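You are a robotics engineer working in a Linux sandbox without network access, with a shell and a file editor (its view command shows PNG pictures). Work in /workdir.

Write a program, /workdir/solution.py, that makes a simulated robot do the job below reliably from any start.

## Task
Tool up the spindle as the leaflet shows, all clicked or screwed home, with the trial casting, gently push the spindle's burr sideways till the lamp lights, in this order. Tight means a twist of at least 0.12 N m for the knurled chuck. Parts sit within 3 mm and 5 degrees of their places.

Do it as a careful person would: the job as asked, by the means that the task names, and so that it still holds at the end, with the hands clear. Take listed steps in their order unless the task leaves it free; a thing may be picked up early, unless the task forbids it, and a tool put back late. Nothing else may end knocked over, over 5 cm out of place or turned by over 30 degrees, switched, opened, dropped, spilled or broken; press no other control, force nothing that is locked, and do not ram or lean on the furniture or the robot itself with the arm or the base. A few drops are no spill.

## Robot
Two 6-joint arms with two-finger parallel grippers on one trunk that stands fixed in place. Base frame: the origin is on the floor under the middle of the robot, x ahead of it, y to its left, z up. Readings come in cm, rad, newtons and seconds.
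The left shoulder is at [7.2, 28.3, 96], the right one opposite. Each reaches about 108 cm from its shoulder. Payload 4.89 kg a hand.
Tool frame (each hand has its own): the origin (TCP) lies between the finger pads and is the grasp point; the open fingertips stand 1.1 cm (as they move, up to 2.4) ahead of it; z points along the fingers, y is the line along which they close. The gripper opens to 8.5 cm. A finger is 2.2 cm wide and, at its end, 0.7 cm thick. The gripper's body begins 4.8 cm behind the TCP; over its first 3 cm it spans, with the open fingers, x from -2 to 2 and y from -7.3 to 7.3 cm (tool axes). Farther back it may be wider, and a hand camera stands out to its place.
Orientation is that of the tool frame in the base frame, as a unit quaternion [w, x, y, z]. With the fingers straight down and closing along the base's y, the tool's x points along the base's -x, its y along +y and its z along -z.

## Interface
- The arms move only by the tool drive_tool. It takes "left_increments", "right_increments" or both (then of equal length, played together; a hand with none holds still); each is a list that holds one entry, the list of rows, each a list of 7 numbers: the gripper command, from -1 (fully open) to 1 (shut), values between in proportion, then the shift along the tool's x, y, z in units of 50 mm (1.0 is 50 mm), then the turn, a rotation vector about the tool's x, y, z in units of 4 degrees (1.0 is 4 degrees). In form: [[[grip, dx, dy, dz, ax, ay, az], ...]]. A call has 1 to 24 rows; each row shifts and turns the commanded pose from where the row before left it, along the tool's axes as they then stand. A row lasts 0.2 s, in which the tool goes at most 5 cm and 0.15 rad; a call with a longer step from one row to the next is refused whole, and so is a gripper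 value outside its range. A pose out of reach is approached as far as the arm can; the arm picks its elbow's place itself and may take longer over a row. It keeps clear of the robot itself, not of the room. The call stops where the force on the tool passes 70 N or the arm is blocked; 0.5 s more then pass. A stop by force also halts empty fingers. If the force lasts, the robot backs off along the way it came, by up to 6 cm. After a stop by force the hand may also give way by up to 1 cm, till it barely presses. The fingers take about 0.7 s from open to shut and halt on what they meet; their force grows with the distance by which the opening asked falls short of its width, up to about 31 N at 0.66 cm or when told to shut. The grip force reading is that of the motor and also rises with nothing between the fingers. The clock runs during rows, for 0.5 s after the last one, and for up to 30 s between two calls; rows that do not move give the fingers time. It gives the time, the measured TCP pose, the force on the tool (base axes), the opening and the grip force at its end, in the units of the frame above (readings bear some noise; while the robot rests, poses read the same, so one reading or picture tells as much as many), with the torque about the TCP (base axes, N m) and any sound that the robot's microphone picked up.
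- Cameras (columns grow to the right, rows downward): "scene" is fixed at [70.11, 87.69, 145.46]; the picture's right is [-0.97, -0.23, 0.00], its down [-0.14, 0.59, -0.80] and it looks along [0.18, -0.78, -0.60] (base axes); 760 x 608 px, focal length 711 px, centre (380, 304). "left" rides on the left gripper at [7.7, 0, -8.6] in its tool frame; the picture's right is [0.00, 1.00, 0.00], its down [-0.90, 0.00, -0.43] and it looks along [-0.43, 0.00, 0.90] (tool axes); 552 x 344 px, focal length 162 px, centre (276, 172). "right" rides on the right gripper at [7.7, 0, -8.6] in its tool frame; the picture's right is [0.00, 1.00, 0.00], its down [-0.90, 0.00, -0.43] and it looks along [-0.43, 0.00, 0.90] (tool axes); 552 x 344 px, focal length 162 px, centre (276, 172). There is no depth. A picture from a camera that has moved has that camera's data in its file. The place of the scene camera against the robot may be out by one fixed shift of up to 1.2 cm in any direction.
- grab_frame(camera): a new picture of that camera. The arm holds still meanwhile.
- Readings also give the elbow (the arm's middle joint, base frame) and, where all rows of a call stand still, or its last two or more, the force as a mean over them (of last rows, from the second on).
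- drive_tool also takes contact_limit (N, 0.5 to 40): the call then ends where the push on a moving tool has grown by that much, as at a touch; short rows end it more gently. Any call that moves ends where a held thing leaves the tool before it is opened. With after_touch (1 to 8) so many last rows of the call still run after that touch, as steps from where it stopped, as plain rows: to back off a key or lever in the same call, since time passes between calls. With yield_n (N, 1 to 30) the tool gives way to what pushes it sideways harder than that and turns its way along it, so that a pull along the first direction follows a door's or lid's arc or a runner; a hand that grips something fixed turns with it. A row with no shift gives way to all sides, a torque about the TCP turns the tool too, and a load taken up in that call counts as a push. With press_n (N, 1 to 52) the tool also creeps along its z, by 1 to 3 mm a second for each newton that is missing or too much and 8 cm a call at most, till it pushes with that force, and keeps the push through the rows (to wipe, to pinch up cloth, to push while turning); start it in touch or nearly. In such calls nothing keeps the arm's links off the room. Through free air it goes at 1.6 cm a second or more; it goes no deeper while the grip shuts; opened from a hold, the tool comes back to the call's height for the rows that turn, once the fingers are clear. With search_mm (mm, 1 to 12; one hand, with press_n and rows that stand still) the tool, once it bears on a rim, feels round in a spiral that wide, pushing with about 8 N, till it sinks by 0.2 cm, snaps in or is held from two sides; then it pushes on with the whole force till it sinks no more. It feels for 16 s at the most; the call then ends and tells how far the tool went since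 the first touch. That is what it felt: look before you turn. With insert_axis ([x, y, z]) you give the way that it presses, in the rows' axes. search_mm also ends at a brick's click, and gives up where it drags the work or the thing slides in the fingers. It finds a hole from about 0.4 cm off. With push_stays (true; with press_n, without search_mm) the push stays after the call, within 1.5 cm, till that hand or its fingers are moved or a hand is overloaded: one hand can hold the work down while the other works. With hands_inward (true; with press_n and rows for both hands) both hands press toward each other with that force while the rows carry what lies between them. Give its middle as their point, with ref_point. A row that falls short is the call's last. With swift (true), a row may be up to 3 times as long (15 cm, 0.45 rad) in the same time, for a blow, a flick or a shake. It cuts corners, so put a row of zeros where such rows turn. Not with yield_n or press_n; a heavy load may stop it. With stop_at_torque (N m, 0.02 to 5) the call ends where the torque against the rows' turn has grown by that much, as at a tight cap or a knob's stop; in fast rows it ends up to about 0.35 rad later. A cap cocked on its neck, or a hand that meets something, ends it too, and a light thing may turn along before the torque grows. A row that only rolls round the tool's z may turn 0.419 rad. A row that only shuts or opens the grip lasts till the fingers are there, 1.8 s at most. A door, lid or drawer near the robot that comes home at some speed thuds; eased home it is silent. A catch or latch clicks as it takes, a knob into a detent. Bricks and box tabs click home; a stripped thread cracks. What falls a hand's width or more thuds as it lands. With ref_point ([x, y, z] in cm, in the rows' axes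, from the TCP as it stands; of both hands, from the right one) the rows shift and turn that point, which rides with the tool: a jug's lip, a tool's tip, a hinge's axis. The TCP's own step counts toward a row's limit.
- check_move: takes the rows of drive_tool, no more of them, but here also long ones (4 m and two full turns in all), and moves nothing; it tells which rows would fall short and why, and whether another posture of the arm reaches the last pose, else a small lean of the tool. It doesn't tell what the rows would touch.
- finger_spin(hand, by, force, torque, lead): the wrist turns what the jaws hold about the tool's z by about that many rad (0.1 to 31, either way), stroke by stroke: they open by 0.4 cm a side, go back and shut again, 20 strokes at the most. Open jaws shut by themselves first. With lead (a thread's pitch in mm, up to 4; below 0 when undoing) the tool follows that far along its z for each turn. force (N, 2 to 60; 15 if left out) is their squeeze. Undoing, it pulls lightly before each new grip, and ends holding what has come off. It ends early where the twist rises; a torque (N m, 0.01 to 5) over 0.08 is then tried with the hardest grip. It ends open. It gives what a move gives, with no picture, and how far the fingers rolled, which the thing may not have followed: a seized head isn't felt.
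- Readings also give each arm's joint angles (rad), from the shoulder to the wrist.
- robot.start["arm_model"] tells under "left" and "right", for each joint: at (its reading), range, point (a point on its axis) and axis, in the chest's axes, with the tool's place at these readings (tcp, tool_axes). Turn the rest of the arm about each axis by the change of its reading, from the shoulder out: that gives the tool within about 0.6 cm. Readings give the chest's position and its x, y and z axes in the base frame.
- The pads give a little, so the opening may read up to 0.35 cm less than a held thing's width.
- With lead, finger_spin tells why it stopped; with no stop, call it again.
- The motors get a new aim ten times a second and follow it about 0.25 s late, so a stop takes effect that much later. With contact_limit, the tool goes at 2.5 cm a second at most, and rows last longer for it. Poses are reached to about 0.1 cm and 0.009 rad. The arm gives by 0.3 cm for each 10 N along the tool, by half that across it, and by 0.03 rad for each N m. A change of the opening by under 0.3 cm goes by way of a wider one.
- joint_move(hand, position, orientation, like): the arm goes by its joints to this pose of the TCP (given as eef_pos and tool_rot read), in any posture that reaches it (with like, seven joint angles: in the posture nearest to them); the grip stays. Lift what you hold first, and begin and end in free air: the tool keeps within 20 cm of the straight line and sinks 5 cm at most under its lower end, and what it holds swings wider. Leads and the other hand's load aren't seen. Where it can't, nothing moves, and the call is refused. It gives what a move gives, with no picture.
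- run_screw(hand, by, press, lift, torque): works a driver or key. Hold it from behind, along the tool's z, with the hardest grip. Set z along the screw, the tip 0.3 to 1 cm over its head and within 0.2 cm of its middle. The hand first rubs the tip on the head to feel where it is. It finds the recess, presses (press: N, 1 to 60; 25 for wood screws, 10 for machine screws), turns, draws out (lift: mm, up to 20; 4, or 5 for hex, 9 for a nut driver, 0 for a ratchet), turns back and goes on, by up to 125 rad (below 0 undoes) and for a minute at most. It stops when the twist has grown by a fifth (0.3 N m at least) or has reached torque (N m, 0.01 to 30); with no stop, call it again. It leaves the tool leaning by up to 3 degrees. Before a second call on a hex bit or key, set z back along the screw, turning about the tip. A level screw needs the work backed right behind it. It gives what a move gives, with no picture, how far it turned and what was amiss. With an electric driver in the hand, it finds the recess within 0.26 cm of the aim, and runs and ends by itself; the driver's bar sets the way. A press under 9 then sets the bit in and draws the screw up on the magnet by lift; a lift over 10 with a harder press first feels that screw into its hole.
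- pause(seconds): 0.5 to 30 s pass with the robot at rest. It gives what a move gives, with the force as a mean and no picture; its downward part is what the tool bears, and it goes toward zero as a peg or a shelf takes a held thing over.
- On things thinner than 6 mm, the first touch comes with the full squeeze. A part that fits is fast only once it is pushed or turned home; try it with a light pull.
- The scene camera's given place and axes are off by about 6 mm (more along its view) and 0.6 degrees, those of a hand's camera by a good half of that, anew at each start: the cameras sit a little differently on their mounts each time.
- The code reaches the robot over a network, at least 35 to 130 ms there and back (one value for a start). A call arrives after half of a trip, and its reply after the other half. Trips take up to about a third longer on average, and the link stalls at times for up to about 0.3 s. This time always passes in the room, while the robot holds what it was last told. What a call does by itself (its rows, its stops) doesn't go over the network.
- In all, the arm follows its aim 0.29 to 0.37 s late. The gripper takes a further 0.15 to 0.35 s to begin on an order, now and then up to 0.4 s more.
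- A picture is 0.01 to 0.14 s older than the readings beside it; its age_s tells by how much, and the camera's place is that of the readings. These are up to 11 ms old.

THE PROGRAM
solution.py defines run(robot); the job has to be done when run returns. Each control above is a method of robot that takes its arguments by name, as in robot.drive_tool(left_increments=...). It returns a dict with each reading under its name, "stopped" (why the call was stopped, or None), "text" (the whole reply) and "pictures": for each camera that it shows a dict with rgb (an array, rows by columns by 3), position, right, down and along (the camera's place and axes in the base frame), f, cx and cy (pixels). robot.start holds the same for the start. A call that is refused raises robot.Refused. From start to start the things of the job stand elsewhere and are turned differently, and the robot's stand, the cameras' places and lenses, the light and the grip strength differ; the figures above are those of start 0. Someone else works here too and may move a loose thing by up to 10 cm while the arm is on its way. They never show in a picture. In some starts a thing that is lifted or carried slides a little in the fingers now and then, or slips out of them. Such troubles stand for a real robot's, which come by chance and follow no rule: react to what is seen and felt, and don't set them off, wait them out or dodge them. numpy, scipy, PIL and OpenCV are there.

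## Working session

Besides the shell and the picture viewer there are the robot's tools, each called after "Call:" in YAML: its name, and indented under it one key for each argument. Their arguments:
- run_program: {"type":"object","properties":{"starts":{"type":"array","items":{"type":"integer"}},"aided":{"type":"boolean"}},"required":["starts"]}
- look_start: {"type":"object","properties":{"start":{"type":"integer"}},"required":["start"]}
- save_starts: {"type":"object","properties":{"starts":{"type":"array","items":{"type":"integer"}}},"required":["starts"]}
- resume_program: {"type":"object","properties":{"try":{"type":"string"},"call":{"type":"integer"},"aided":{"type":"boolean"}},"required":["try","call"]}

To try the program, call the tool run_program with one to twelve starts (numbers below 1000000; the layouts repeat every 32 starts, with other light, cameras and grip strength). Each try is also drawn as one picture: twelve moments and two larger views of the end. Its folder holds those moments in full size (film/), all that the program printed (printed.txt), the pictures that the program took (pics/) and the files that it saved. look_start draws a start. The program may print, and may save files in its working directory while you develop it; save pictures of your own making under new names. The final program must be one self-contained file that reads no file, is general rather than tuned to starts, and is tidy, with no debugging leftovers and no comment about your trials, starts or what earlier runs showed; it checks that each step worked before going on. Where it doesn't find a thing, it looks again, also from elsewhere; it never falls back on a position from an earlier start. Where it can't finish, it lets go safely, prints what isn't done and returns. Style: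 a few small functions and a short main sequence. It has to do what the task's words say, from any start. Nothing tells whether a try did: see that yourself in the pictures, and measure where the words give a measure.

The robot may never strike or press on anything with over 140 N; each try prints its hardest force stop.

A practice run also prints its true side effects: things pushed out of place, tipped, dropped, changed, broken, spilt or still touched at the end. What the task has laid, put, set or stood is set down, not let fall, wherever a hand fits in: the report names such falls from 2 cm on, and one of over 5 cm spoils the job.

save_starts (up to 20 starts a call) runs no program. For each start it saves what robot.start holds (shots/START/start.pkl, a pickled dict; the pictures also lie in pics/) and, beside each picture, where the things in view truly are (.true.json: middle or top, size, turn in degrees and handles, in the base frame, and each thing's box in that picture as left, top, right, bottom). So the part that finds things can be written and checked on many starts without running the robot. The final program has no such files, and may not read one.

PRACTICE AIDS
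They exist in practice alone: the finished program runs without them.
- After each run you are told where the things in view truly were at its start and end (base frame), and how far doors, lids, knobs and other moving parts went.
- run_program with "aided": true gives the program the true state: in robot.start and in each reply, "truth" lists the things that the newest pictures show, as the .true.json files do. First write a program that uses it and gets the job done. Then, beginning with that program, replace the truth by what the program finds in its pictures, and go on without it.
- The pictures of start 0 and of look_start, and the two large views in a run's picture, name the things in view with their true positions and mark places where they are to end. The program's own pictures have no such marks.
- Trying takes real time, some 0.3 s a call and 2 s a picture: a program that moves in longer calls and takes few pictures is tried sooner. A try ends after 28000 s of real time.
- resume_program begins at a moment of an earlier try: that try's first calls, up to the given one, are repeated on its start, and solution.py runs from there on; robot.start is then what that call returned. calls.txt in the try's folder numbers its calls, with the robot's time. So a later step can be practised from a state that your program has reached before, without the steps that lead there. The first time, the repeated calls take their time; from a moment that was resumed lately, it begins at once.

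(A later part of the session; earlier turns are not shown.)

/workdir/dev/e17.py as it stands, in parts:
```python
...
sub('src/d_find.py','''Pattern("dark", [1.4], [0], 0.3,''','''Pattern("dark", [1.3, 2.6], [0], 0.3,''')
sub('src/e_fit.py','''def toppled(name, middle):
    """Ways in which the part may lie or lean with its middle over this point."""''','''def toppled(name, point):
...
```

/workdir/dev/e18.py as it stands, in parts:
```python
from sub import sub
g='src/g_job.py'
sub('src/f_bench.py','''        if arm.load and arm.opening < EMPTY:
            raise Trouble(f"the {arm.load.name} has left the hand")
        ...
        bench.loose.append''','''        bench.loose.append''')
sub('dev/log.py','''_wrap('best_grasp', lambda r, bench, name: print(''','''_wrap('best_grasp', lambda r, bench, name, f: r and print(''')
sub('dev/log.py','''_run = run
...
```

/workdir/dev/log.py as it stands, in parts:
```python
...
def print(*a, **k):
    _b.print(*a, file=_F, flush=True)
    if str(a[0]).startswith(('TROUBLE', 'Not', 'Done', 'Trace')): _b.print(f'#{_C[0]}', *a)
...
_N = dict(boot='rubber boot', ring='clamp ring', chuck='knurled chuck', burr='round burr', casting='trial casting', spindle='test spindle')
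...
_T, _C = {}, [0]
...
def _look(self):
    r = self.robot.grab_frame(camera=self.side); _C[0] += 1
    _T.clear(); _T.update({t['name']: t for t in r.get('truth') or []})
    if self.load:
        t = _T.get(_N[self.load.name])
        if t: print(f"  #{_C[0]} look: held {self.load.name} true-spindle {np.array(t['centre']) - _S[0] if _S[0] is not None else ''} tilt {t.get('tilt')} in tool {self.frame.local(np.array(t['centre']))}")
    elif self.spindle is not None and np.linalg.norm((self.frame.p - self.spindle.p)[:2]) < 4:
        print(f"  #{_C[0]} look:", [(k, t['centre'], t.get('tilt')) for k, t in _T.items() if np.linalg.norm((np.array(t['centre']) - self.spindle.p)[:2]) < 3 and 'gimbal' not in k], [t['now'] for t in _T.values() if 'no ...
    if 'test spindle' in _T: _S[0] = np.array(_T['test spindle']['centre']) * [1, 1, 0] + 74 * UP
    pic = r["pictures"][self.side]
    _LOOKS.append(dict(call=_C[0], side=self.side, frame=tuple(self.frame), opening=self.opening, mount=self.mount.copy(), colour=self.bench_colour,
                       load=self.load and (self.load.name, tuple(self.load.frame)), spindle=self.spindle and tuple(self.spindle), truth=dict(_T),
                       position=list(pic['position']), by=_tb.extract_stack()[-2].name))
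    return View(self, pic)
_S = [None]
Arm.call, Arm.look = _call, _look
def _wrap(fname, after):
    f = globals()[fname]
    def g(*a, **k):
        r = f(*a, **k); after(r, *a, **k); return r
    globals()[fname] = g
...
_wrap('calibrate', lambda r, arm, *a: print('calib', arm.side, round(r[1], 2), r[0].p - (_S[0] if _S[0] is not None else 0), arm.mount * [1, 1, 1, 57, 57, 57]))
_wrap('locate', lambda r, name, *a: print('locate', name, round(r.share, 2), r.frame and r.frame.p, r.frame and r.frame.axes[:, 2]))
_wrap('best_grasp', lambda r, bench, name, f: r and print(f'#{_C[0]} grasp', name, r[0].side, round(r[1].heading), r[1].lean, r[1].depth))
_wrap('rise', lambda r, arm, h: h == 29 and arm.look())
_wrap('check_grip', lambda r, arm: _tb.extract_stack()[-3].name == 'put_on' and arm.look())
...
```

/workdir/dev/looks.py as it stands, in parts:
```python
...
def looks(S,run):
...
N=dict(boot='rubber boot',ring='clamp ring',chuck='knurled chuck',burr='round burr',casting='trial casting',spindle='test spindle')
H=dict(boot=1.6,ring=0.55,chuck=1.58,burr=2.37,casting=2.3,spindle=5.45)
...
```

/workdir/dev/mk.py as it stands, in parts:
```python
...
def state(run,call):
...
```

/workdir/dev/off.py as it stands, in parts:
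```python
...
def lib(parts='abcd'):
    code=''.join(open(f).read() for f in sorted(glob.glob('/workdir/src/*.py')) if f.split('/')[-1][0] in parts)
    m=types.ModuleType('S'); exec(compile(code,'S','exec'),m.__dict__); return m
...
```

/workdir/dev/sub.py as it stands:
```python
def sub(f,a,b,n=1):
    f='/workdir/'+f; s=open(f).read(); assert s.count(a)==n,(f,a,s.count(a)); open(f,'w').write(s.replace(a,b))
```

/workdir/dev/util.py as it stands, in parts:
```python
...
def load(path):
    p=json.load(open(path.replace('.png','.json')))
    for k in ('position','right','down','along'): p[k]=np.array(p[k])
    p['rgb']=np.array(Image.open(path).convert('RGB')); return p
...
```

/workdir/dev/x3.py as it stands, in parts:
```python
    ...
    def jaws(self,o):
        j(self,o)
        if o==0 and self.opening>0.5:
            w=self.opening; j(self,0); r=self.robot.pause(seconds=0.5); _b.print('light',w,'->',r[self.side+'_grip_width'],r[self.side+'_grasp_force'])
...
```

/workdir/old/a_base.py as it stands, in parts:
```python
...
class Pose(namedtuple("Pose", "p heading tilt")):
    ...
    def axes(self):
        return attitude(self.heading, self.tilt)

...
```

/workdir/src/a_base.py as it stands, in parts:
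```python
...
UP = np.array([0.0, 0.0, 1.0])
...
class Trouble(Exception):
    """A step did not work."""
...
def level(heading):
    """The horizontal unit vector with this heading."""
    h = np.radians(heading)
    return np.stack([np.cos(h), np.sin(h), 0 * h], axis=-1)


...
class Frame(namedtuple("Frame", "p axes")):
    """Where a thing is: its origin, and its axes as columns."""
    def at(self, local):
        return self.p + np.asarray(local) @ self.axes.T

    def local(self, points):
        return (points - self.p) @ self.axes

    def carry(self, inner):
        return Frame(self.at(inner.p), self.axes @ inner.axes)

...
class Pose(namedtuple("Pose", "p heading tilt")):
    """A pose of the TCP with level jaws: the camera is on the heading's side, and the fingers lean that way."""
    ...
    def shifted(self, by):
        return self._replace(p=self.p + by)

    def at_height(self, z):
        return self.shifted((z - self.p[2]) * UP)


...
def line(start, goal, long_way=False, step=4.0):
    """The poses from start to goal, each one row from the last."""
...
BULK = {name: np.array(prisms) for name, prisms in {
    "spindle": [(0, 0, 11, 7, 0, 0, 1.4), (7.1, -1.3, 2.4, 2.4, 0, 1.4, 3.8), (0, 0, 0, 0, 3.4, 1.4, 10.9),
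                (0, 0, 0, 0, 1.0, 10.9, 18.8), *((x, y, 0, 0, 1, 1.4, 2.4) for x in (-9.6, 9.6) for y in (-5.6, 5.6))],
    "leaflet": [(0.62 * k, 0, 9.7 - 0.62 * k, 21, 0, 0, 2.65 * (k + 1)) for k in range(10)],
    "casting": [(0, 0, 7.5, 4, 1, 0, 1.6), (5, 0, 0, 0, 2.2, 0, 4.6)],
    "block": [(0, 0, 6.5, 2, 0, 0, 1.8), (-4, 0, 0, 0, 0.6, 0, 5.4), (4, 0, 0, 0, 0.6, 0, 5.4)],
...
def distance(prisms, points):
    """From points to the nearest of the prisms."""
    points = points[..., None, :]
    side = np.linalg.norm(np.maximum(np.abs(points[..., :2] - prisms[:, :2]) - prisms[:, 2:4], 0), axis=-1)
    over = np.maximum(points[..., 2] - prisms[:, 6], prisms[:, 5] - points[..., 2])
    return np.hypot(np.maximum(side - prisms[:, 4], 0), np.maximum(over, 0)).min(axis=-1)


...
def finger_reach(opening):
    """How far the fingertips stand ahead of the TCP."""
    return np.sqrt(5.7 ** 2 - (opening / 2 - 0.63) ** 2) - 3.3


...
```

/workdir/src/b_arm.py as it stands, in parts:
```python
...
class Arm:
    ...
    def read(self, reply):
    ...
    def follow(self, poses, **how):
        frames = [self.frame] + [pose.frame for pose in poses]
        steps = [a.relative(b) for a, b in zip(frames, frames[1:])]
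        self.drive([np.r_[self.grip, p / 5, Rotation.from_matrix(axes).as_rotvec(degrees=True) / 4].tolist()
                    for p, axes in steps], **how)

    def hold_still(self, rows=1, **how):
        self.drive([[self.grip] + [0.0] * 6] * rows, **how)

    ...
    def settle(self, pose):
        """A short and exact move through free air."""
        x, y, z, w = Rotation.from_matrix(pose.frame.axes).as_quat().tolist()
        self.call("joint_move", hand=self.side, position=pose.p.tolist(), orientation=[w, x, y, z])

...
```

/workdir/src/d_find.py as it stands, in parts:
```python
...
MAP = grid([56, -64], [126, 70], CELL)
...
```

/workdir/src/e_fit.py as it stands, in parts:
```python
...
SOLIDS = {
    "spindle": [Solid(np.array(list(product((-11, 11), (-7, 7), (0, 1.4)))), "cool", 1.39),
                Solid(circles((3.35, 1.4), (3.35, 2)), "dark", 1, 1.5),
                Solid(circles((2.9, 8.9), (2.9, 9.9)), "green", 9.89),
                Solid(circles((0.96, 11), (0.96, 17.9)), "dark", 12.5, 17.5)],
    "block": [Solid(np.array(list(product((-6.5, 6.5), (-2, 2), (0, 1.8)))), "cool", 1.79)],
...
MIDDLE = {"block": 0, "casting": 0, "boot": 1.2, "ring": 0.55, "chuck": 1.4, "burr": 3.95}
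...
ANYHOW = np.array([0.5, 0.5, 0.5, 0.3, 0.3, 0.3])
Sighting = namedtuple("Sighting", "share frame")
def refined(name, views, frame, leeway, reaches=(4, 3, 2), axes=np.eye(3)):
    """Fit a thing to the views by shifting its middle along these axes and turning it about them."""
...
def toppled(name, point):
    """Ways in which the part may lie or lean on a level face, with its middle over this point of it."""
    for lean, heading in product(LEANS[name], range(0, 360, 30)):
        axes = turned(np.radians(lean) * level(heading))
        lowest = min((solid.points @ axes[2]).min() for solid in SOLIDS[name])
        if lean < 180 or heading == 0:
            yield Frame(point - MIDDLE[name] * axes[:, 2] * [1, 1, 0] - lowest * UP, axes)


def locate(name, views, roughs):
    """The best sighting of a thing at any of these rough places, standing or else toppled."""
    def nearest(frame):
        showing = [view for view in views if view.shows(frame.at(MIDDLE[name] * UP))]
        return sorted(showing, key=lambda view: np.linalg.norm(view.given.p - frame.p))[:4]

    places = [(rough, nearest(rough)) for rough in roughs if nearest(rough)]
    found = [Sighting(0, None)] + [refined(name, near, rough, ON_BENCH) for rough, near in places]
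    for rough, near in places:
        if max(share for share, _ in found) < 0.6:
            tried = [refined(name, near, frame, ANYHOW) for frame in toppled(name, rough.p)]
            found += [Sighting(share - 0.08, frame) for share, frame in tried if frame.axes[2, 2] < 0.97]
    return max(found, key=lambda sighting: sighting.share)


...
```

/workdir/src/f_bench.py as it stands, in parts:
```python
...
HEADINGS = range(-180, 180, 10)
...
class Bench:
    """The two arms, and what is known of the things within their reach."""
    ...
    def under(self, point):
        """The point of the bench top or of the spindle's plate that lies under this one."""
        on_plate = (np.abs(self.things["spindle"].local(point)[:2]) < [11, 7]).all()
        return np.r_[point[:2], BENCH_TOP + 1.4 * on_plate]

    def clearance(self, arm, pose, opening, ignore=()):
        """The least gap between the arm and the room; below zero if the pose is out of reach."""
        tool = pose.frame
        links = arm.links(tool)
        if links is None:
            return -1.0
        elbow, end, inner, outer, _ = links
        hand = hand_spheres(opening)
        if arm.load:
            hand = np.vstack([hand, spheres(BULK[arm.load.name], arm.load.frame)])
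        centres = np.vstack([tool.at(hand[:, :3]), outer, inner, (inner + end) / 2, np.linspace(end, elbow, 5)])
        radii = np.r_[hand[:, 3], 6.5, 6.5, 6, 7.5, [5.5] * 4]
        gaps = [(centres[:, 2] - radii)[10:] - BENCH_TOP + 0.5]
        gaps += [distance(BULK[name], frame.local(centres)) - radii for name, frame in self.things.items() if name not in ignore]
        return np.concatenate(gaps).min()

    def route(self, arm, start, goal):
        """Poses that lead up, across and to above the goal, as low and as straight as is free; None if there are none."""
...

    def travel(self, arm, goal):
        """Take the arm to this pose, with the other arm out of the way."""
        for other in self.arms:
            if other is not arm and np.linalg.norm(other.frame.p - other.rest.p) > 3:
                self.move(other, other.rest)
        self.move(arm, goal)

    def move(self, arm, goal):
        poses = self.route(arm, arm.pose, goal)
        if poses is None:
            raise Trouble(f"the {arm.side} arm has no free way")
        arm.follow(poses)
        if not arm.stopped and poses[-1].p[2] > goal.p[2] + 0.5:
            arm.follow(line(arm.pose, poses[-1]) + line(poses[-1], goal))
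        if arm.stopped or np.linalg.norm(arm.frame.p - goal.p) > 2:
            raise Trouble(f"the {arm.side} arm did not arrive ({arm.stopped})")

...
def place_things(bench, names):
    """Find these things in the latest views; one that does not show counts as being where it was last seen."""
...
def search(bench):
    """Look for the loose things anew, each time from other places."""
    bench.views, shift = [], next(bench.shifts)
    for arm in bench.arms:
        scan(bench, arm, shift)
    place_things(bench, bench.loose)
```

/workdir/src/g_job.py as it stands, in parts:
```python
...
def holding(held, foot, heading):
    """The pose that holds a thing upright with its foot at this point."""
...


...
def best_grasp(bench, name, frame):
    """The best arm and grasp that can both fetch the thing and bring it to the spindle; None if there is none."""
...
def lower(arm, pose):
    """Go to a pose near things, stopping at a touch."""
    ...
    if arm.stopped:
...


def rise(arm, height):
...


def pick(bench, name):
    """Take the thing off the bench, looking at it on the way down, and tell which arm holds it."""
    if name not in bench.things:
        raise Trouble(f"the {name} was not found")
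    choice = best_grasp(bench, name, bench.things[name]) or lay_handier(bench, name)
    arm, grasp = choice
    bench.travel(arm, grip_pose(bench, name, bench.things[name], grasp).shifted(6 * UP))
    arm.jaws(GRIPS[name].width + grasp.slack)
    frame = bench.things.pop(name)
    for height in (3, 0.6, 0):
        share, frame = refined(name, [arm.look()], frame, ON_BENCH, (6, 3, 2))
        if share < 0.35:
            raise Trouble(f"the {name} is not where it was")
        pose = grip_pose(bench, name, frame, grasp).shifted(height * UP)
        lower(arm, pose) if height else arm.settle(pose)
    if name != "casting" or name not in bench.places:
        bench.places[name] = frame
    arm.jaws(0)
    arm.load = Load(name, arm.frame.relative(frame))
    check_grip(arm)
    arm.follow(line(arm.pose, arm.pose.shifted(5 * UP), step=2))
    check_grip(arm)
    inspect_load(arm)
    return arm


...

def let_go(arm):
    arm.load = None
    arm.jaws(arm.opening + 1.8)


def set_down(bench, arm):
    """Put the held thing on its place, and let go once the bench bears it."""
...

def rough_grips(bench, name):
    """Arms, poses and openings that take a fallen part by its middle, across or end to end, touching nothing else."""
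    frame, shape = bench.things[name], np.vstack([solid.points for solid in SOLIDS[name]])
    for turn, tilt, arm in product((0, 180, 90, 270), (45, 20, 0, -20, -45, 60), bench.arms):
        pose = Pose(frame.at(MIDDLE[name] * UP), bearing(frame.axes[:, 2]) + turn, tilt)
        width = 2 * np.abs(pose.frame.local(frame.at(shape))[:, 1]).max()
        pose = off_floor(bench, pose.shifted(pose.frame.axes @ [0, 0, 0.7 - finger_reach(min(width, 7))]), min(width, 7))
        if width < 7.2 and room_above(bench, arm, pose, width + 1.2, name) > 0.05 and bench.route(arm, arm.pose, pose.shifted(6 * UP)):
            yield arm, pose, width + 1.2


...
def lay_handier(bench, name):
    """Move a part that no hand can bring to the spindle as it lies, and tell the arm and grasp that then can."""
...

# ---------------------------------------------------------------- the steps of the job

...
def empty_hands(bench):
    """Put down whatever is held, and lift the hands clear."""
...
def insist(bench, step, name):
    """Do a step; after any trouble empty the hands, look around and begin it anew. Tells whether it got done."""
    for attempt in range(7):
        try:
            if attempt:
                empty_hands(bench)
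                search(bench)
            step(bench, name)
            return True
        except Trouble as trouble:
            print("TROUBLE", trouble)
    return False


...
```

View /workdir/dev/v.png

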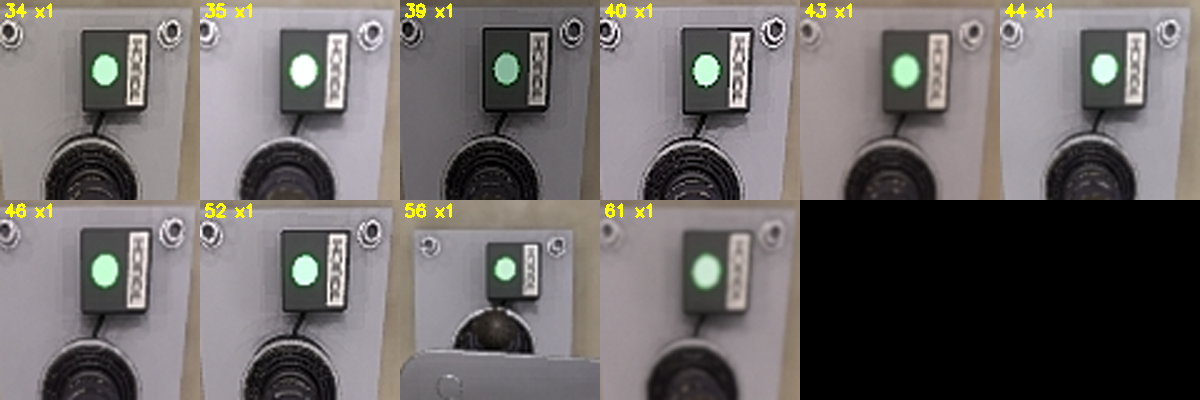

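```bash
cd /workdir && cat > dev/e19.py <<'E'
from sub import sub
import re
g='src/g_job.py'; f='src/f_bench.py'
sub(f,'''    def travel(self, arm, goal):''','''    def kept_low(self, arm, poses, goal):
        """The same way at a carrying pace: as low over the bench as there is room, and high only at the spindle."""
        low, high = sorted([arm.frame.p[2], goal.p[2]])
        heights = []
        for pose in poses:
            tries = np.arange(high if np.linalg.norm((pose.p - arm.spindle.p)[:2]) < 14 else low, 117)
            heights.append(next((z for z in tries if self.clearance(arm, pose.at_height(z), arm.opening) > 2), pose.p[2]))
        poses = [arm.pose, *map(Pose.at_height, poses, ndimage.maximum_filter1d(heights, 3))]
        return [pose for start, end in zip(poses, poses[1:]) for pose in line(start, end, step=2.1)]

    def travel(self, arm, goal):''')
sub(f,'''        arm.follow(poses)
''','''        if arm.load:
            poses = self.kept_low(arm, poses, goal)
        arm.follow(poses)
''')
s=open('/workdir/'+g).read()
a=s.index('def rough_grips'); b=s.index('# ---------------------------------------------------------------- the steps')
s=s[:a]+'''def stroke(bench, name, way, turn, tilt, aside):
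    """The poses in which the shut fingertips come down behind a part and push it this way."""
    frame = bench.things[name]
    middle, shape = frame.at(MIDDLE[name] * UP), frame.at(np.vstack([solid.points for solid in SOLIDS[name]]))
    lane = shape[np.abs((shape - middle) @ level(way + 90) - aside) < 2]
    behind = ((lane - middle) @ level(way)).min() - 1.8 - 2 * np.sin(np.radians(tilt)) * (turn == 180)
    pose = Pose(bench.under(middle) + aside * level(way + 90), way + turn, tilt)
    pose = pose.shifted(-pose.frame.axes[:, 2] * finger_reach(0) + (0.25 + 1.1 * np.sin(np.radians(tilt))) * UP)
    start, end = (pose.shifted(along * level(way)) for along in (behind, behind + 9))
    return [start.shifted(6.5 * UP), start.shifted(3 * UP), start, *line(start, end, step=1.5)]


def openness(bench, name, point):
    """How well a part at this point is clear of other things and of the bench's edge, and within reach."""
    gap = min(distance(BULK[other], frame.local(point)) for other, frame in bench.things.items() if other != name)
    edge = np.linalg.norm(MAP[~bench.area] - point, axis=1).min()
    reach = min(np.linalg.norm(point - arm.base) for arm in bench.arms)
    return min(gap, 7) + min(edge, 14) - max(reach - 82, 0) / 2


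def nudge(bench, name):
    """Push a part that no hand can take as it lies out into the open."""
    middle, axis = bench.things[name].at(MIDDLE[name] * UP), bench.things[name].axes[:, 2]
    others = [(BULK[other], frame) for other, frame in bench.things.items() if other != name]
    gaps = {way: np.min([distance(bulk, frame.local(middle + np.outer(range(8), level(way)))) for bulk, frame in others], axis=0)
            for way in HEADINGS}
    ways = [way for way in HEADINGS if gaps[way].min() > min(gaps[way][0], 1.5) - 0.25]
    ways.sort(key=lambda way: abs(axis @ level(way)) - openness(bench, name, middle + 7 * level(way)))
    for way, tilt, turn, aside, arm in product(ways, (0, 25, 50), (90, -90, 0, 180), (0, 0.7, -0.7), bench.arms):
        poses = stroke(bench, name, way, turn, tilt, aside)
        if all(bench.clearance(arm, pose, 0, [name]) > 0.12 for pose in poses) and bench.route(arm, arm.pose, poses[0]):
            bench.travel(arm, poses[0])
            arm.jaws(0)
            arm.settle(poses[1])
            lower(arm, poses[2])
            lower(arm, poses[-1])
            return


'''+s[b:]
open('/workdir/'+g,'w').write(s)
sub(g,'''    choice = best_grasp(bench, name, bench.things[name]) or lay_handier(bench, name)
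    arm, grasp = choice
''','''    choice = best_grasp(bench, name, bench.things[name])
    if choice is None:
        if name != "casting":
            nudge(bench, name)
        raise Trouble(f"no hand can take the {name} as it lies")
    arm, grasp = choice
''')
sub(g,'arm.pose.shifted(5 * UP), step=2','arm.pose.shifted(4 * UP), step=2.1')
sub(g,'''        let_go(arm)
        rise(arm, 29 if''','''        if arm.load:
            let_go(arm)
        rise(arm, 29 if''')
sub(g,'range(7)','range(10)')
e='src/e_fit.py'
sub(e,'''            tried = [refined(name, near, frame, ANYHOW) for frame in toppled(name, rough.p)]
            found += [Sighting(share - 0.08, frame) for share, frame in tried if frame.axes[2, 2] < 0.97]
''','''            tried = [refined(name, near, frame, ANYHOW * [1, 1, 0, 0, 0, 1]) for frame in toppled(name, rough.p)]
            found += [Sighting(share - 0.05, frame) for share, frame in tried]
            propped = [refined(name, near, frame, ANYHOW) for _, frame in sorted(tried, key=lambda one: -one.share)[:3]]
            found += [Sighting(share - 0.15, frame) for share, frame in propped if frame.axes[2, 2] < 0.97]
''')
sub(e,'range(0, 360, 30)):\n        axes','range(0, 360, 20)):\n        axes')
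sub('dev/log.py','''_wrap('rise',''','''_wrap('nudge', lambda r, bench, name: print(f'#{_C[0]} nudged', name))
_wrap('rise',''')
E
cd dev && python e19.py && cat > t23.py <<'E'
"locate fallen parts in the searches of a run"
from looks import *
S=lib('abcdefg'); import mk
run,name=sys.argv[1],sys.argv[2]; L=looks(S,'/workdir/runs/'+run); st=mk.state('/workdir/runs/'+run,int(sys.argv[3]))
F=lambda f:S.Frame(np.array(f[0]),np.array(f[1])); groups=[]; last=-9
for l in L:
    if l['by']=='view_from' and l['call']>int(sys.argv[3]):
        if not groups or len(groups[-1])>=9 or l['call']-last>9: groups.append([])
        groups[-1].append(l); last=l['call']
b=S.Bench(types.SimpleNamespace(start=pickle.load(open('/workdir/shots/0/start.pkl','rb')))); b.area=np.unpackbits(np.frombuffer(st['area'],np.uint8))[:np.prod(st['shape'])].reshape(st['shape'])>0
lo=S.locate
def loc(n,v,r):
    x=lo(n,v,r); print(n,round(x.share,2),x.frame and (x.frame.at(H[n]*S.UP),x.frame.axes[:,2]),T.get(N[n],{}).get('centre'),T.get(N[n],{}).get('tilt'),round(time.time()-t,1)); return x
S.locate=loc
for gp in groups[:int(sys.argv[4])]:
    b.things={n:F(f) for n,f in st['things'].items()}; b.views=[l['view']() for l in gp]; T={}
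    for l in gp: T.update(l['truth'])
    t=time.time(); S.place_things(b,[name])
E
python t23.py 035_start49 burr 168 7; python t23.py 035_start34 burr 20 1;  python t23.py 035_start42 burr 207 6; python t23.py 028_start24 chuck 204 4
```

```text
burr 0.59 (array([ 83.64, -23.14,  74.56]), array([-0.29,  0.95,  0.12])) [83.6, -23.3, 74.6] 82 31.4
burr 0.54 (array([ 83.63, -23.08,  74.56]), array([-0.26,  0.96,  0.12])) [83.6, -23.3, 74.6] 82 30.6
burr 0.59 (array([ 83.65, -23.14,  74.56]), array([-0.27,  0.95,  0.12])) [83.6, -23.3, 74.6] 82 23.4
burr 0.53 (array([ 83.52, -23.17,  74.56]), array([-0.25,  0.96,  0.12])) [83.6, -23.3, 74.6] 82 9.1
burr 0.53 (array([ 83.62, -23.13,  74.56]), array([-0.27,  0.95,  0.12])) [83.6, -23.3, 74.6] 82 25.5
burr 0.39 (array([ 83.26, -23.24,  74.56]), array([-0.07,  0.99,  0.12])) [83.6, -23.3, 74.6] 82 20.6
burr 0.33 (array([73.15, 13.11, 75.96]), array([0.99, 0.1 , 0.12])) [-3.9, 228.9, 0.6] 83 28.6
burr 0.25 (array([108.48, -42.88,  74.56]), array([0.99, 0.06, 0.12])) [-3.9, 228.9, 0.6] 83 25.9
burr 0.27 (array([108.32, -41.85,  74.56]), array([-0.99,  0.04,  0.12])) [-3.9, 228.9, 0.6] 83 17.8
burr 0.34 (array([104.4 , -41.96,  74.56]), array([0.99, 0.01, 0.12])) [-3.9, 228.9, 0.6] 83 22.3
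burr 0.18 (array([60.19, 19.54, 75.73]), array([0.52, 0.56, 0.64])) [-3.9, 228.9, 0.6] 83 10.8
burr 0.26 (array([104.87, -41.77,  74.56]), array([-0.99,  0.05,  0.12])) [-3.9, 228.9, 0.6] 83 23.4
chuck 0.83 (array([111.5 , -20.04,  75.58]), array([0., 0., 1.])) [111.5, -20.1, 75.6] 0 1.4
chuck 0.86 (array([111.45, -20.05,  75.58]), array([0., 0., 1.])) [111.5, -20.1, 75.6] 0 1.1
chuck 0.81 (array([111.44, -20.09,  75.58]), array([0., 0., 1.])) [111.5, -20.1, 75.6] 0 1.1
chuck 0.76 (array([111.39, -20.06,  75.58]), array([0., 0., 1.])) [111.5, -20.1, 75.6] 0 1.5Traceback (most recent call last):
  File "/workdir/dev/t23.py", line 4, in <module>
    run,name=sys.argv[1],sys.argv[2]; L=looks(S,'/workdir/runs/'+run); st=mk.state('/workdir/runs/'+run,int(sys.argv[3]))
                                                                          ~~~~~~~~^^^^^^^^^^^^^^^^^^^^^^^^^^^^^^^^^^^^^^^
  File "/workdir/dev/mk.py", line 9, in state
    known['spindle']=sp=S.Frame(*arms['left']['spindle']); known['block']=S.standing(sp.p+[11.5,-29,0],90)
                        ~~~~~~~^^^^^^^^^^^^^^^^^^^^^^^^^^
TypeError: S.Frame() argument after * must be an iterable, not NoneType
```

```bash
cd /workdir/dev && sed -n '168,174p' ../runs/035_start49/calls.txt | cut -c1-120; cat > x5.py <<'E'
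def go(bench):
    for a in bench.arms: a.hold_still()
    search(bench)
    print('Done', insist(bench, put_on, 'burr'))
E
python mk.py 035_start49 195 x5.py
```

```text
168 437.8 s drive_tool
169 438.7 s drive_tool
170 440.0 s drive_tool
171 440.9 s drive_tool
172 442.2 s drive_tool
173 443.1 s drive_tool
174 444.5 s drive_tool
['burr', 'casting'] {'spindle': array([75.1,  8. , 74. ]), 'casting': array([70.3, 37.4, 74. ]), 'leaflet': array([98.2, 32.8, 74. ]), 'block': array([ 86.6, -21. ,  74. ]), 'boot': array([75.1,  8. , 83.9]), 'ring': array([75.1,  8. , 83.9]), 'chuck': array([75.1,  8. , 92.5]), 'burr': array([ 83.6, -23.3,  74. ])}
```

Call:
resume_program:
  try: "035_start49"
  call: 195
  aided: true

```text
start 49: the program ran to its end; ended at 585 s after 46 calls; force stops 0; side effects: none; picture: runs/036_start49/film.png
truly, at the start (base frame, cm): rubber boot middle [64.9, -23.6, 75.6], turned 155.0 degrees; clamp ring middle [68.8, -10.0, 74.5], turned -87.0 degrees; knurled chuck middle [94.3, -25.6, 75.6], turned -116.0 degrees; round burr middle [84.8, -33.2, 76.4], turned -135.0 degrees; trial casting middle [70.3, 37.4, 76.3], turned -118.0 degrees; test spindle middle [75.0, 8.0, 79.4], turned -90.0 degrees; test spindle nose middle [75.0, 8.0, 88.5], turned to 0.0 degrees (shut -4.0, open 4.0); barrel burr middle [86.5, -25.0, 76.8], turned -90.0 degrees
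truly, at the end (base frame, cm): rubber boot middle [75.0, 8.0, 85.5], turned -174.0 degrees; clamp ring middle [75.0, 8.0, 84.5], turned -67.0 degrees; knurled chuck middle [75.0, 8.0, 93.5], turned -81.0 degrees; round burr middle [75.0, 8.0, 95.7], turned 41.0 degrees; trial casting middle [70.3, 37.4, 76.3], turned -118.0 degrees; test spindle middle [75.0, 8.0, 79.4], turned -90.0 degrees; test spindle nose middle [75.0, 8.0, 88.5], turned to 0.0 degrees (shut -4.0, open 4.0); tapered burr middle [86.5, -17.0, 76.9], turned -90.0 degrees; leaflet middle [98.6, 32.7, 87.3], turned -75.0 degrees; barrel burr middle [86.5, -25.0, 76.8], turned -90.0 degrees
truly, parts that move: test spindle nose turns from -4 (shut) to 4 (open) degrees: 0 at the start, -0.3 to 0.1 on the way, 0 at the end
#46 Done True
```

```bash
cd /workdir && cut -c1-190 runs/036_start49/log.txt | head -40
```

```text
locate casting 0.79 [70.34 37.43 74.  ] [0. 0. 1.]
locate burr 0.72 [ 61.83 -28.67  74.27] [0.98 0.15 0.12]
#23 grasp burr right 189 -45 2
  #28 fit burr share 0.57 err [ 0.07  0.18 -0.04] tilt est 83.0 true 83
  #29 t559.4 r drive7 conta=4 p[ 66.47 -27.82  79.56] h-171 t38 F[ 0.8  0.4 -1.1] w3.44  
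  #30 fit burr share 0.63 err [ 0.05  0.16 -0.04] tilt est 83.0 true 83
  #31 t561.3 r drive5 conta=4 p[ 66.36 -28.    77.28] h-172 t38 F[-0.1  0.   0. ] w3.44  
  #32 fit burr share 0.62 err [ 0.05  0.14 -0.04] tilt est 83.0 true 83
  #35 t565.3 r drive2  p[ 66.38 -27.8   80.69] h-171 t38 F[ 0.4 -0.2 -0.2] w1.62 foot [-13.23 -36.68   4.27] 
  #36 look: held burr true-spindle [-11.  -36.2   4.6] tilt 83 in tool [ 0.61 -0.02  3.13]
  #36 fit burr share 0.73 err [ 0.04  0.09 -0.05] tilt est 83.1 true 83
  #36 fit burr share 0.82 err [0.04 0.1  0.12] tilt est 80.6 true 83
  #37 t571.3 r drive24  p[70.24 -8.13 95.35] h-170 t-8 F[-1.1  0.3  0.8] w1.62 foot [ -6.29 -16.44  16.28] 
  #38 t575.0 r drive15  p[ 73.33   7.72 102.93] h-170 t-45 F[-0.4  0.2 -0.6] w1.62 foot [ 0.11 -0.02 23.96] 
  #39 look: held burr true-spindle [ 0.1  0.  26.3] tilt 1 in tool [ 0.58 -0.02  3.13]
  #40 t576.1 r joint0  p[ 73.24   7.79 101.99] h-170 t-45 F[0.1 0.1 0.2] w1.62 foot [ 0.02  0.05 23.02] 
  #41 t577.1 r joint0  p[ 73.26   7.78 101.57] h-170 t-45 F[ 0.3 -0.2  0.1] w1.62 foot [ 0.04  0.04 22.6 ] 
  #42 t579.8 r drive10 press=4 p[73.22  7.74 99.92] h-170 t-45 F[-0.7  0.  -0.8] w1.62 foot [ 0.    0.   20.95] 
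  #43 t582.5 r drive10 press=4 p[73.22  7.71 98.42] h-170 t-45 F[0.  0.3 3.2] w1.62 foot [ 0.03 -0.01 19.46] heard: snap
  #46 look: [('rubber boot', [75.0, 8.0, 85.5], 0), ('clamp ring', [75.0, 8.0, 84.5], 0), ('knurled chuck', [75.0, 8.0, 93.5], 0), ('round burr', [75.0, 8.0, 95.7], 0), ('test spindle', [75.
Done True
```

View /workdir/runs/036_start49/film.png

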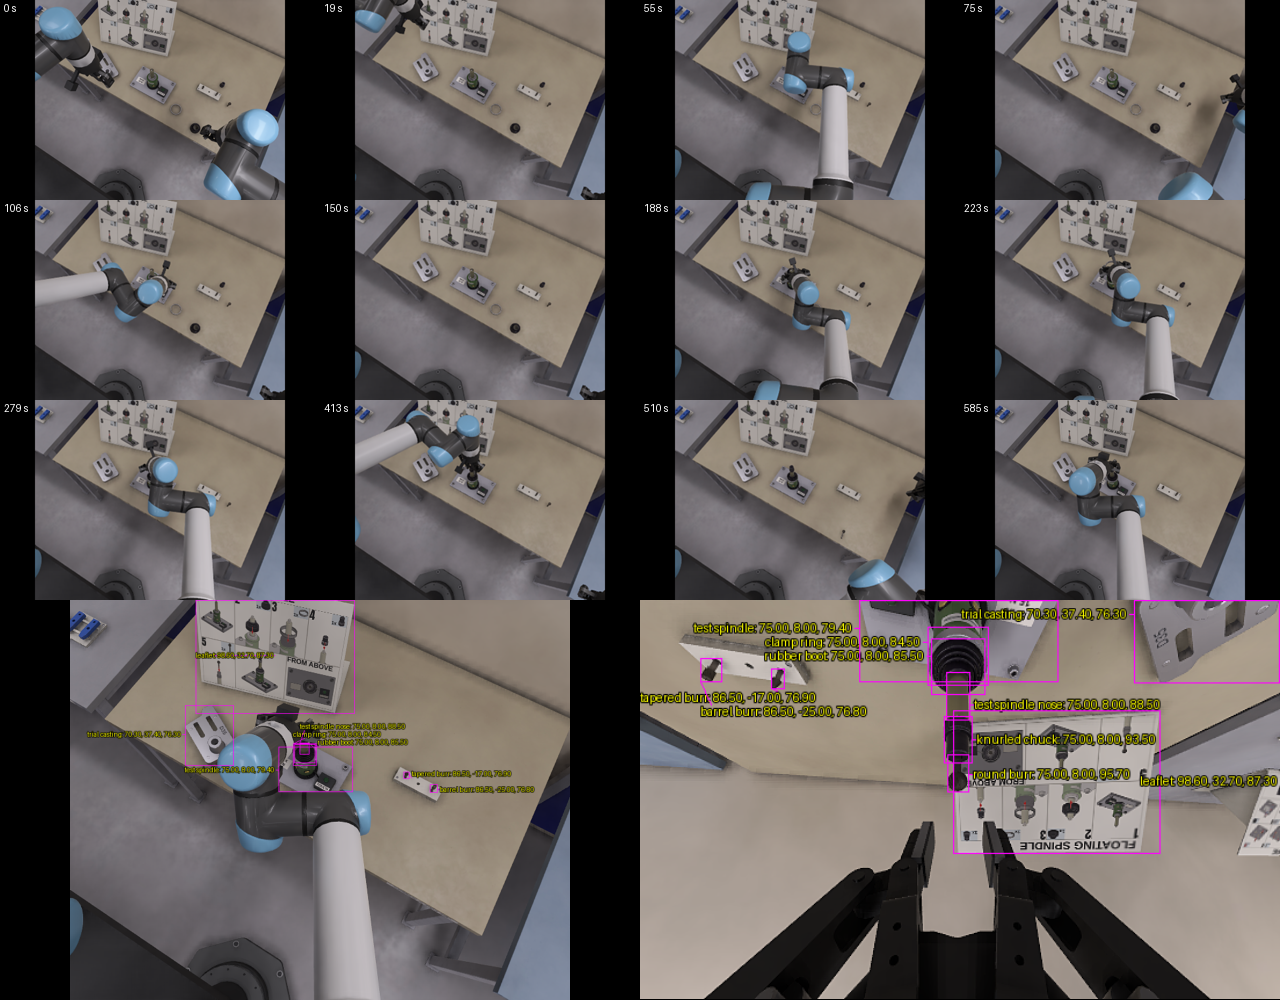

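```bash
cd /workdir/dev && cat > x6.py <<'E'
def go(bench):
    rng = np.random.default_rng(SEED); held = []
    for a in bench.arms: a.hold_still()
    search(bench)
    sp, bl = bench.things['spindle'].p, bench.things['block'].p
    for target, push in TARGETS(sp, bl):
        if not insist(bench, lambda b, n: held.append(pick(b, n)), NAME): print('Not recovered'); return
        arm = held[-1]; print('Done pick; next target', target, push)
        floor = bench.under(np.array(target))
        opts = []
        for h, dt in product(HEADINGS, (35, -35, 60, -60, 90, -90)):
            p = holding(arm.load.frame, floor, h); p = p._replace(tilt=p.tilt + dt)
            f = p.frame.carry(arm.load.frame); low = min(f.at(s.points)[:, 2].min() for s in SOLIDS[NAME])
            p = p.shifted((floor - f.at(MIDDLE[NAME] * UP)) * [1, 1, 0] + (floor[2] + DROP - low) * UP)
            if abs(p.tilt) < 60 and bench.clearance(arm, p, arm.opening + 1.8) > 0.3 and bench.clearance(arm, p.shifted(5 * UP), 4) > 0.5: opts.append(p)
        p = next((opts[i] for i in rng.permutation(len(opts)) if bench.route(arm, arm.pose, opts[i])), None)
        if p is None:
            print('Not placeable'); set_down(bench, arm); continue
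        bench.travel(arm, p); let_go(arm); rise(arm, 16); arm.jaws(0); search(bench)
        if push is not None and NAME in bench.things:
            for tilt, turn, a in product((0, 25), (90, -90), bench.arms):
                poses = stroke(bench, NAME, push, turn, tilt, 0)
                if all(bench.clearance(a, q, 0, [NAME]) > 0.1 for q in poses[:4]):
                    bench.travel(a, poses[0]); a.jaws(0); a.settle(poses[1]); lower(a, poses[2])
                    a.follow(line(a.pose, poses[-1], step=0.25), contact_limit=2.5); a.follow(line(a.pose, a.pose.shifted(-1.5 * level(push)))); rise(a, 16); break
            search(bench)
    print('Done last', insist(bench, put_on, NAME))
E
(echo 'SEED, NAME, DROP = 1, "burr", 1.5
TARGETS = lambda sp, bl: [(bl + [-6.5, 0, 0], 0), (sp + [4, -6, 0], None), (np.array([101, -8, 74.]), None), (sp + [2, -16, 0], 90)]'; cat x6.py) > x7.py
python - <<'E'
from sub import sub
sub('dev/log.py',"r.frame and r.frame.axes[:, 2]))","r.frame and r.frame.axes[:, 2], 'true', _ALL.get(_N.get(name), {}).get('centre'), _ALL.get(_N.get(name), {}).get('tilt')))")
sub('dev/log.py',"    if self.load:\n        t = _T.get","    _ALL.update(_T)\n    if self.load:\n        t = _T.get")
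sub('dev/log.py',"_S = [None]","_S, _ALL = [None], {}")
E
python mk.py 035_start49 153 x7.py
```

```text
['burr', 'casting'] {'spindle': array([75.1,  8. , 74. ]), 'casting': array([70.3, 37.4, 74. ]), 'leaflet': array([98.2, 32.8, 74. ]), 'block': array([ 86.6, -21. ,  74. ]), 'boot': array([75.1,  8. , 83.9]), 'ring': array([75.1,  8. , 83.9]), 'chuck': array([75.1,  8. , 92.5]), 'burr': array([ 84.8, -33.2,  74. ])}
```

Call:
resume_program:
  try: "035_start49"
  call: 153
  aided: true

```text
start 49: the program ran to its end; ended at 490 s after 36 calls; force stops 0; side effects: none; picture: runs/037_start49/film.png
truly, at the start (base frame, cm): rubber boot middle [64.9, -23.6, 75.6], turned 155.0 degrees; clamp ring middle [68.8, -10.0, 74.5], turned -87.0 degrees; knurled chuck middle [94.3, -25.6, 75.6], turned -116.0 degrees; round burr middle [84.8, -33.2, 76.4], turned -135.0 degrees; trial casting middle [70.3, 37.4, 76.3], turned -118.0 degrees; test spindle middle [75.0, 8.0, 79.4], turned -90.0 degrees; test spindle nose middle [75.0, 8.0, 88.5], turned to 0.0 degrees (shut -4.0, open 4.0); barrel burr middle [86.5, -25.0, 76.8], turned -90.0 degrees
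truly, at the end (base frame, cm): rubber boot middle [75.0, 8.0, 85.5], turned -174.0 degrees; clamp ring middle [75.0, 8.0, 84.5], turned -67.0 degrees; knurled chuck middle [75.0, 8.0, 93.5], turned -81.0 degrees; trial casting middle [70.3, 37.4, 76.3], turned -118.0 degrees; test spindle middle [75.0, 8.0, 79.4], turned -90.0 degrees; barrel burr middle [86.5, -25.0, 76.8], turned -90.0 degrees; tapered burr middle [86.5, -17.0, 76.9], turned -90.0 degrees; test spindle nose middle [75.0, 8.0, 88.5], turned to -0.0 degrees (shut -4.0, open 4.0)
truly, parts that move: test spindle nose turns from -4 (shut) to 4 (open) degrees: 0 at the start, -0.3 to 0 on the way, -0 at the end
#35 Done pick; next target [ 80.05 -21.02  74.  ] 0
#36 Traceback (most recent call last):
  File "solution.py", line 1123, in run
    try: _run(robot)
         ~~~~^^^^^^^
  File "solution.py", line 1136, in _run
    _S[0]=b.things['spindle'].p; go(b)
                                 ~~^^^
  File "solution.py", line 1157, in go
    bench.travel(arm, p); let_go(arm); rise(arm, 16); arm.jaws(0); search(bench)
    ~~~~~~~~~~~~^^^^^^^^
  File "solution.py", line 566, in travel
    self.move(arm, goal)
    ~~~~~~~~~^^^^^^^^^^^
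  File "solution.py", line 578, in move
    raise Trouble(f"the {arm.side} arm did not arrive ({arm.stopped})")
<run_path>.Trouble: the right arm did not arrive (stopped in row 11 (right hand): the held thing left the tool; the commanded pose is now the measured one)
```

```bash
cd /workdir && grep -E "locate burr|grasp|nudged|TROUBLE|Done|Not|Trace|Error|stopped" $(ls -d runs/* | tail -1)/log.txt | cut -c1-200
```

```text
locate burr 0.85 [ 84.77 -33.07  74.  ] [0. 0. 1.] true [84.8, -33.2, 76.4] 0
#22 grasp burr right 10 10 2
Done pick; next target [ 80.05 -21.02  74.  ] 0
  #36 t489.6 r drive12  p[ 80.99 -24.42  82.31] h40 t36 F[-0.3  0.8  0.1] w0.0 foot [  7.73 -31.13   4.12] stopped in row 11 (right hand): the held thing left the tool; the commanded pose is now the m
Traceback (most recent call last):
<run_path>.Trouble: the right arm did not arrive (stopped in row 11 (right hand): the held thing left the tool; the commanded pose is now the measured one)
```

```bash
cd /workdir && ls runs/037_start49/film | tail -4; tail -12 runs/037_start49/log.txt | head -3 | cut -c1-250; grep -E "#3[3-6]" runs/037_start49/log.txt | cut -c1-250
```

```text
08_236s.png
09_279s.png
10_413s.png
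11_490s.png
    _S[0]=b.things['spindle'].p; go(b)
                                 ~~^^^
  File "solution.py", line 1157, in go
  #34 t486.1 r drive2  p[ 84.69 -33.1   82.77] h10 t10 F[-0.2  0.2 -1.2] w1.57 foot [  9.88 -41.31   4.02] 
  #35 look: held burr true-spindle [  9.8 -41.1   6.4] tilt 2 in tool [-0.31  0.01  2.35]
  #35 fit burr share 0.72 err [ 0.06  0.09 -0.01] tilt est 1.6 true 2
  #35 fit burr share 0.73 err [-0.01  0.08 -0.12] tilt est 1.8 true 2
  #36 t489.6 r drive12  p[ 80.99 -24.42  82.31] h40 t36 F[-0.3  0.8  0.1] w0.0 foot [  7.73 -31.13   4.12] stopped in row 11 (right hand): the held thing left the tool; the commanded pose is now the measured one
```

View /workdir/runs/037_start49/film.png

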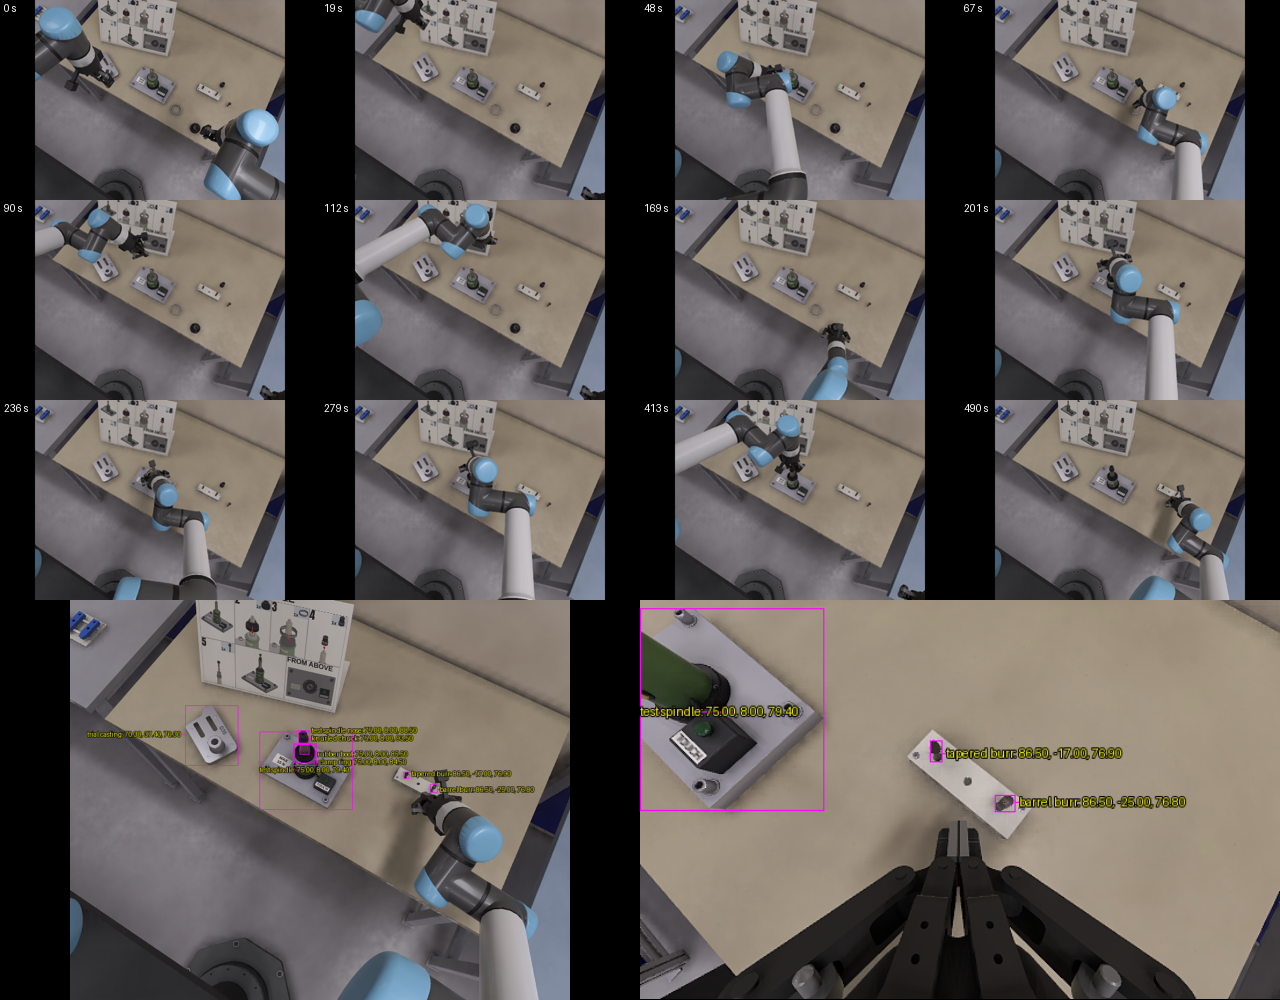

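```bash
cd /workdir/dev && python - <<'E'
from sub import sub
sub('dev/x6.py',"        bench.travel(arm, p); let_go(arm); rise(arm, 16); arm.jaws(0); search(bench)\n","""        try: bench.travel(arm, p)
        except Trouble as e:
            print('TROUBLE in test', e); empty_hands(bench); search(bench); todo.insert(0, (target, push)); continue
        let_go(arm); rise(arm, 16); arm.jaws(0); search(bench)
""")
sub('dev/x6.py',"    for target, push in TARGETS(sp, bl):\n","    todo = TARGETS(sp, bl)\n    while todo:\n        target, push = todo.pop(0)\n")
E
(echo 'SEED, NAME, DROP = 1, "burr", 1.5
TARGETS = lambda sp, bl: [(bl + [-6.5, 0, 0], 0), (sp + [4, -6, 0], None), (np.array([101, -8, 74.]), None), (sp + [2, -16, 0], 90)]'; cat x6.py) > x7.py; python mk.py 035_start49 153 x7.py >/dev/null
```

```text
(no output)
```

Call:
resume_program:
  try: "035_start49"
  call: 153
  aided: true

```text
start 49: the program ran to its end; ended at 1526 s after 458 calls; force stops 0; side effects: ts chuck is still touched; picture: runs/038_start49/film.png
truly, at the start (base frame, cm): rubber boot middle [64.9, -23.6, 75.6], turned 155.0 degrees; clamp ring middle [68.8, -10.0, 74.5], turned -87.0 degrees; knurled chuck middle [94.3, -25.6, 75.6], turned -116.0 degrees; round burr middle [84.8, -33.2, 76.4], turned -135.0 degrees; trial casting middle [70.3, 37.4, 76.3], turned -118.0 degrees; test spindle middle [75.0, 8.0, 79.4], turned -90.0 degrees; test spindle nose middle [75.0, 8.0, 88.5], turned to 0.0 degrees (shut -4.0, open 4.0); barrel burr middle [86.5, -25.0, 76.8], turned -90.0 degrees
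truly, at the end (base frame, cm): rubber boot middle [75.0, 8.0, 85.5], turned -174.0 degrees; clamp ring middle [75.0, 8.0, 84.5], turned -67.0 degrees; knurled chuck middle [75.0, 7.9, 93.5], turned -81.0 degrees; round burr middle [80.2, 3.1, 76.0], turned -179.0 degrees; trial casting middle [70.3, 37.4, 76.3], turned -118.0 degrees; test spindle middle [75.0, 8.0, 79.4], turned -90.0 degrees; test spindle nose middle [75.0, 8.0, 88.5], turned to 0.2 degrees (shut -4.0, open 4.0); tapered burr middle [86.5, -17.0, 76.9], turned -90.0 degrees; leaflet middle [98.6, 32.7, 87.3], turned -75.0 degrees; barrel burr middle [86.5, -25.0, 76.8], turned -90.0 degrees
truly, parts that move: test spindle nose turns from -4 (shut) to 4 (open) degrees: 0 at the start, -1.7 to 0.8 on the way, 0.2 at the end
#35 Done pick; next target [ 80.05 -21.02  74.  ] 0
#96 TROUBLE no hand can take the burr as it lies
#135 Done pick; next target [79.05  1.98 74.  ] None
#166 TROUBLE the right hand touched something
#199 TROUBLE the right arm did not arrive (None)
#234 TROUBLE the right arm did not arrive (None)
#267 TROUBLE the right arm did not arrive (None)
#300 TROUBLE the right arm did not arrive (None)
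#331 TROUBLE the right arm did not arrive (None)
#363 TROUBLE the right arm did not arrive (None)
#394 TROUBLE the right arm did not arrive (None)
#426 TROUBLE the right arm did not arrive (None)
#458 TROUBLE the right arm did not arrive (None)
#458 Not recovered
```

```bash
cd /workdir && grep -E "locate burr|grasp|nudged|TROUBLE|Done|Not|Trace|Error|stopped" $(ls -d runs/* | tail -1)/log.txt | cut -c1-200
```

```text
locate burr 0.86 [ 84.81 -33.09  74.  ] [0. 0. 1.] true [84.8, -33.2, 76.4] 0
#22 grasp burr right 10 10 2
Done pick; next target [ 80.05 -21.02  74.  ] 0
locate burr 0.62 [ 81.22 -19.62  74.27] [-0.72 -0.69  0.12] true [79.5, -21.4, 74.6] 83
  #68 t574.0 r drive12 conta=2.5 p[ 82.26 -22.37  76.62] h90 t-0 F[-0.1 -0.4  0.4] w0.02  stopped in row 4 (right hand): the force on the tool changed by as much as was asked; the commanded pose now l
locate burr 0.55 [ 84.11 -19.8   74.27] [-0.1  -0.99  0.12] true [83.9, -22.3, 74.6] 82
#96 nudged burr
TROUBLE no hand can take the burr as it lies
locate burr 0.59 [ 84.19 -27.48  74.27] [-0.34 -0.93  0.12] true [83.4, -29.8, 74.6] 82
#122 grasp burr right -110 45 2
Done pick; next target [79.05  1.98 74.  ] None
locate burr 0.52 [81.84  4.83 75.67] [-0.68 -0.72  0.12] true [80.2, 3.1, 76.0] 83
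  #166 t806.5 r drive6 conta=4 p[81.13  6.96 80.8 ] h-20 t-1 F[ 3.8 -0.5  0. ] w0.01  stopped in row 2 (right hand): the force on the tool changed by as much as was asked; the commanded pose now lies 
TROUBLE the right hand touched something
locate burr 0.44 [81.73  4.95 75.67] [-0.66 -0.74  0.12] true [80.2, 3.1, 76.0] 83
TROUBLE the right arm did not arrive (None)
locate burr 0.6 [81.76  4.96 75.67] [-0.65 -0.75  0.12] true [80.2, 3.1, 76.0] 83
TROUBLE the right arm did not arrive (None)
locate burr 0.47 [81.75  4.98 75.67] [-0.66 -0.74  0.12] true [80.2, 3.1, 76.0] 83
TROUBLE the right arm did not arrive (None)
locate burr 0.54 [81.73  4.91 75.67] [-0.66 -0.74  0.12] true [80.2, 3.1, 76.0] 83
TROUBLE the right arm did not arrive (None)
locate burr 0.47 [81.75  4.96 75.67] [-0.66 -0.74  0.12] true [80.2, 3.1, 76.0] 83
TROUBLE the right arm did not arrive (None)
locate burr 0.68 [81.77  4.89 75.67] [-0.66 -0.74  0.12] true [80.2, 3.1, 76.0] 83
TROUBLE the right arm did not arrive (None)
locate burr 0.33 [80.8  -1.48 75.67] [-0.41  0.9   0.12] true [80.2, 3.1, 76.0] 83
TROUBLE the right arm did not arrive (None)
locate burr 0.38 [71.32  2.82 75.61] [0.71 0.28 0.64] true [80.2, 3.1, 76.0] 83
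TROUBLE the right arm did not arrive (None)
locate burr 0.7 [81.75  4.93 75.67] [-0.67 -0.74  0.12] true [80.2, 3.1, 76.0] 83
TROUBLE the right arm did not arrive (None)
Not recovered
```

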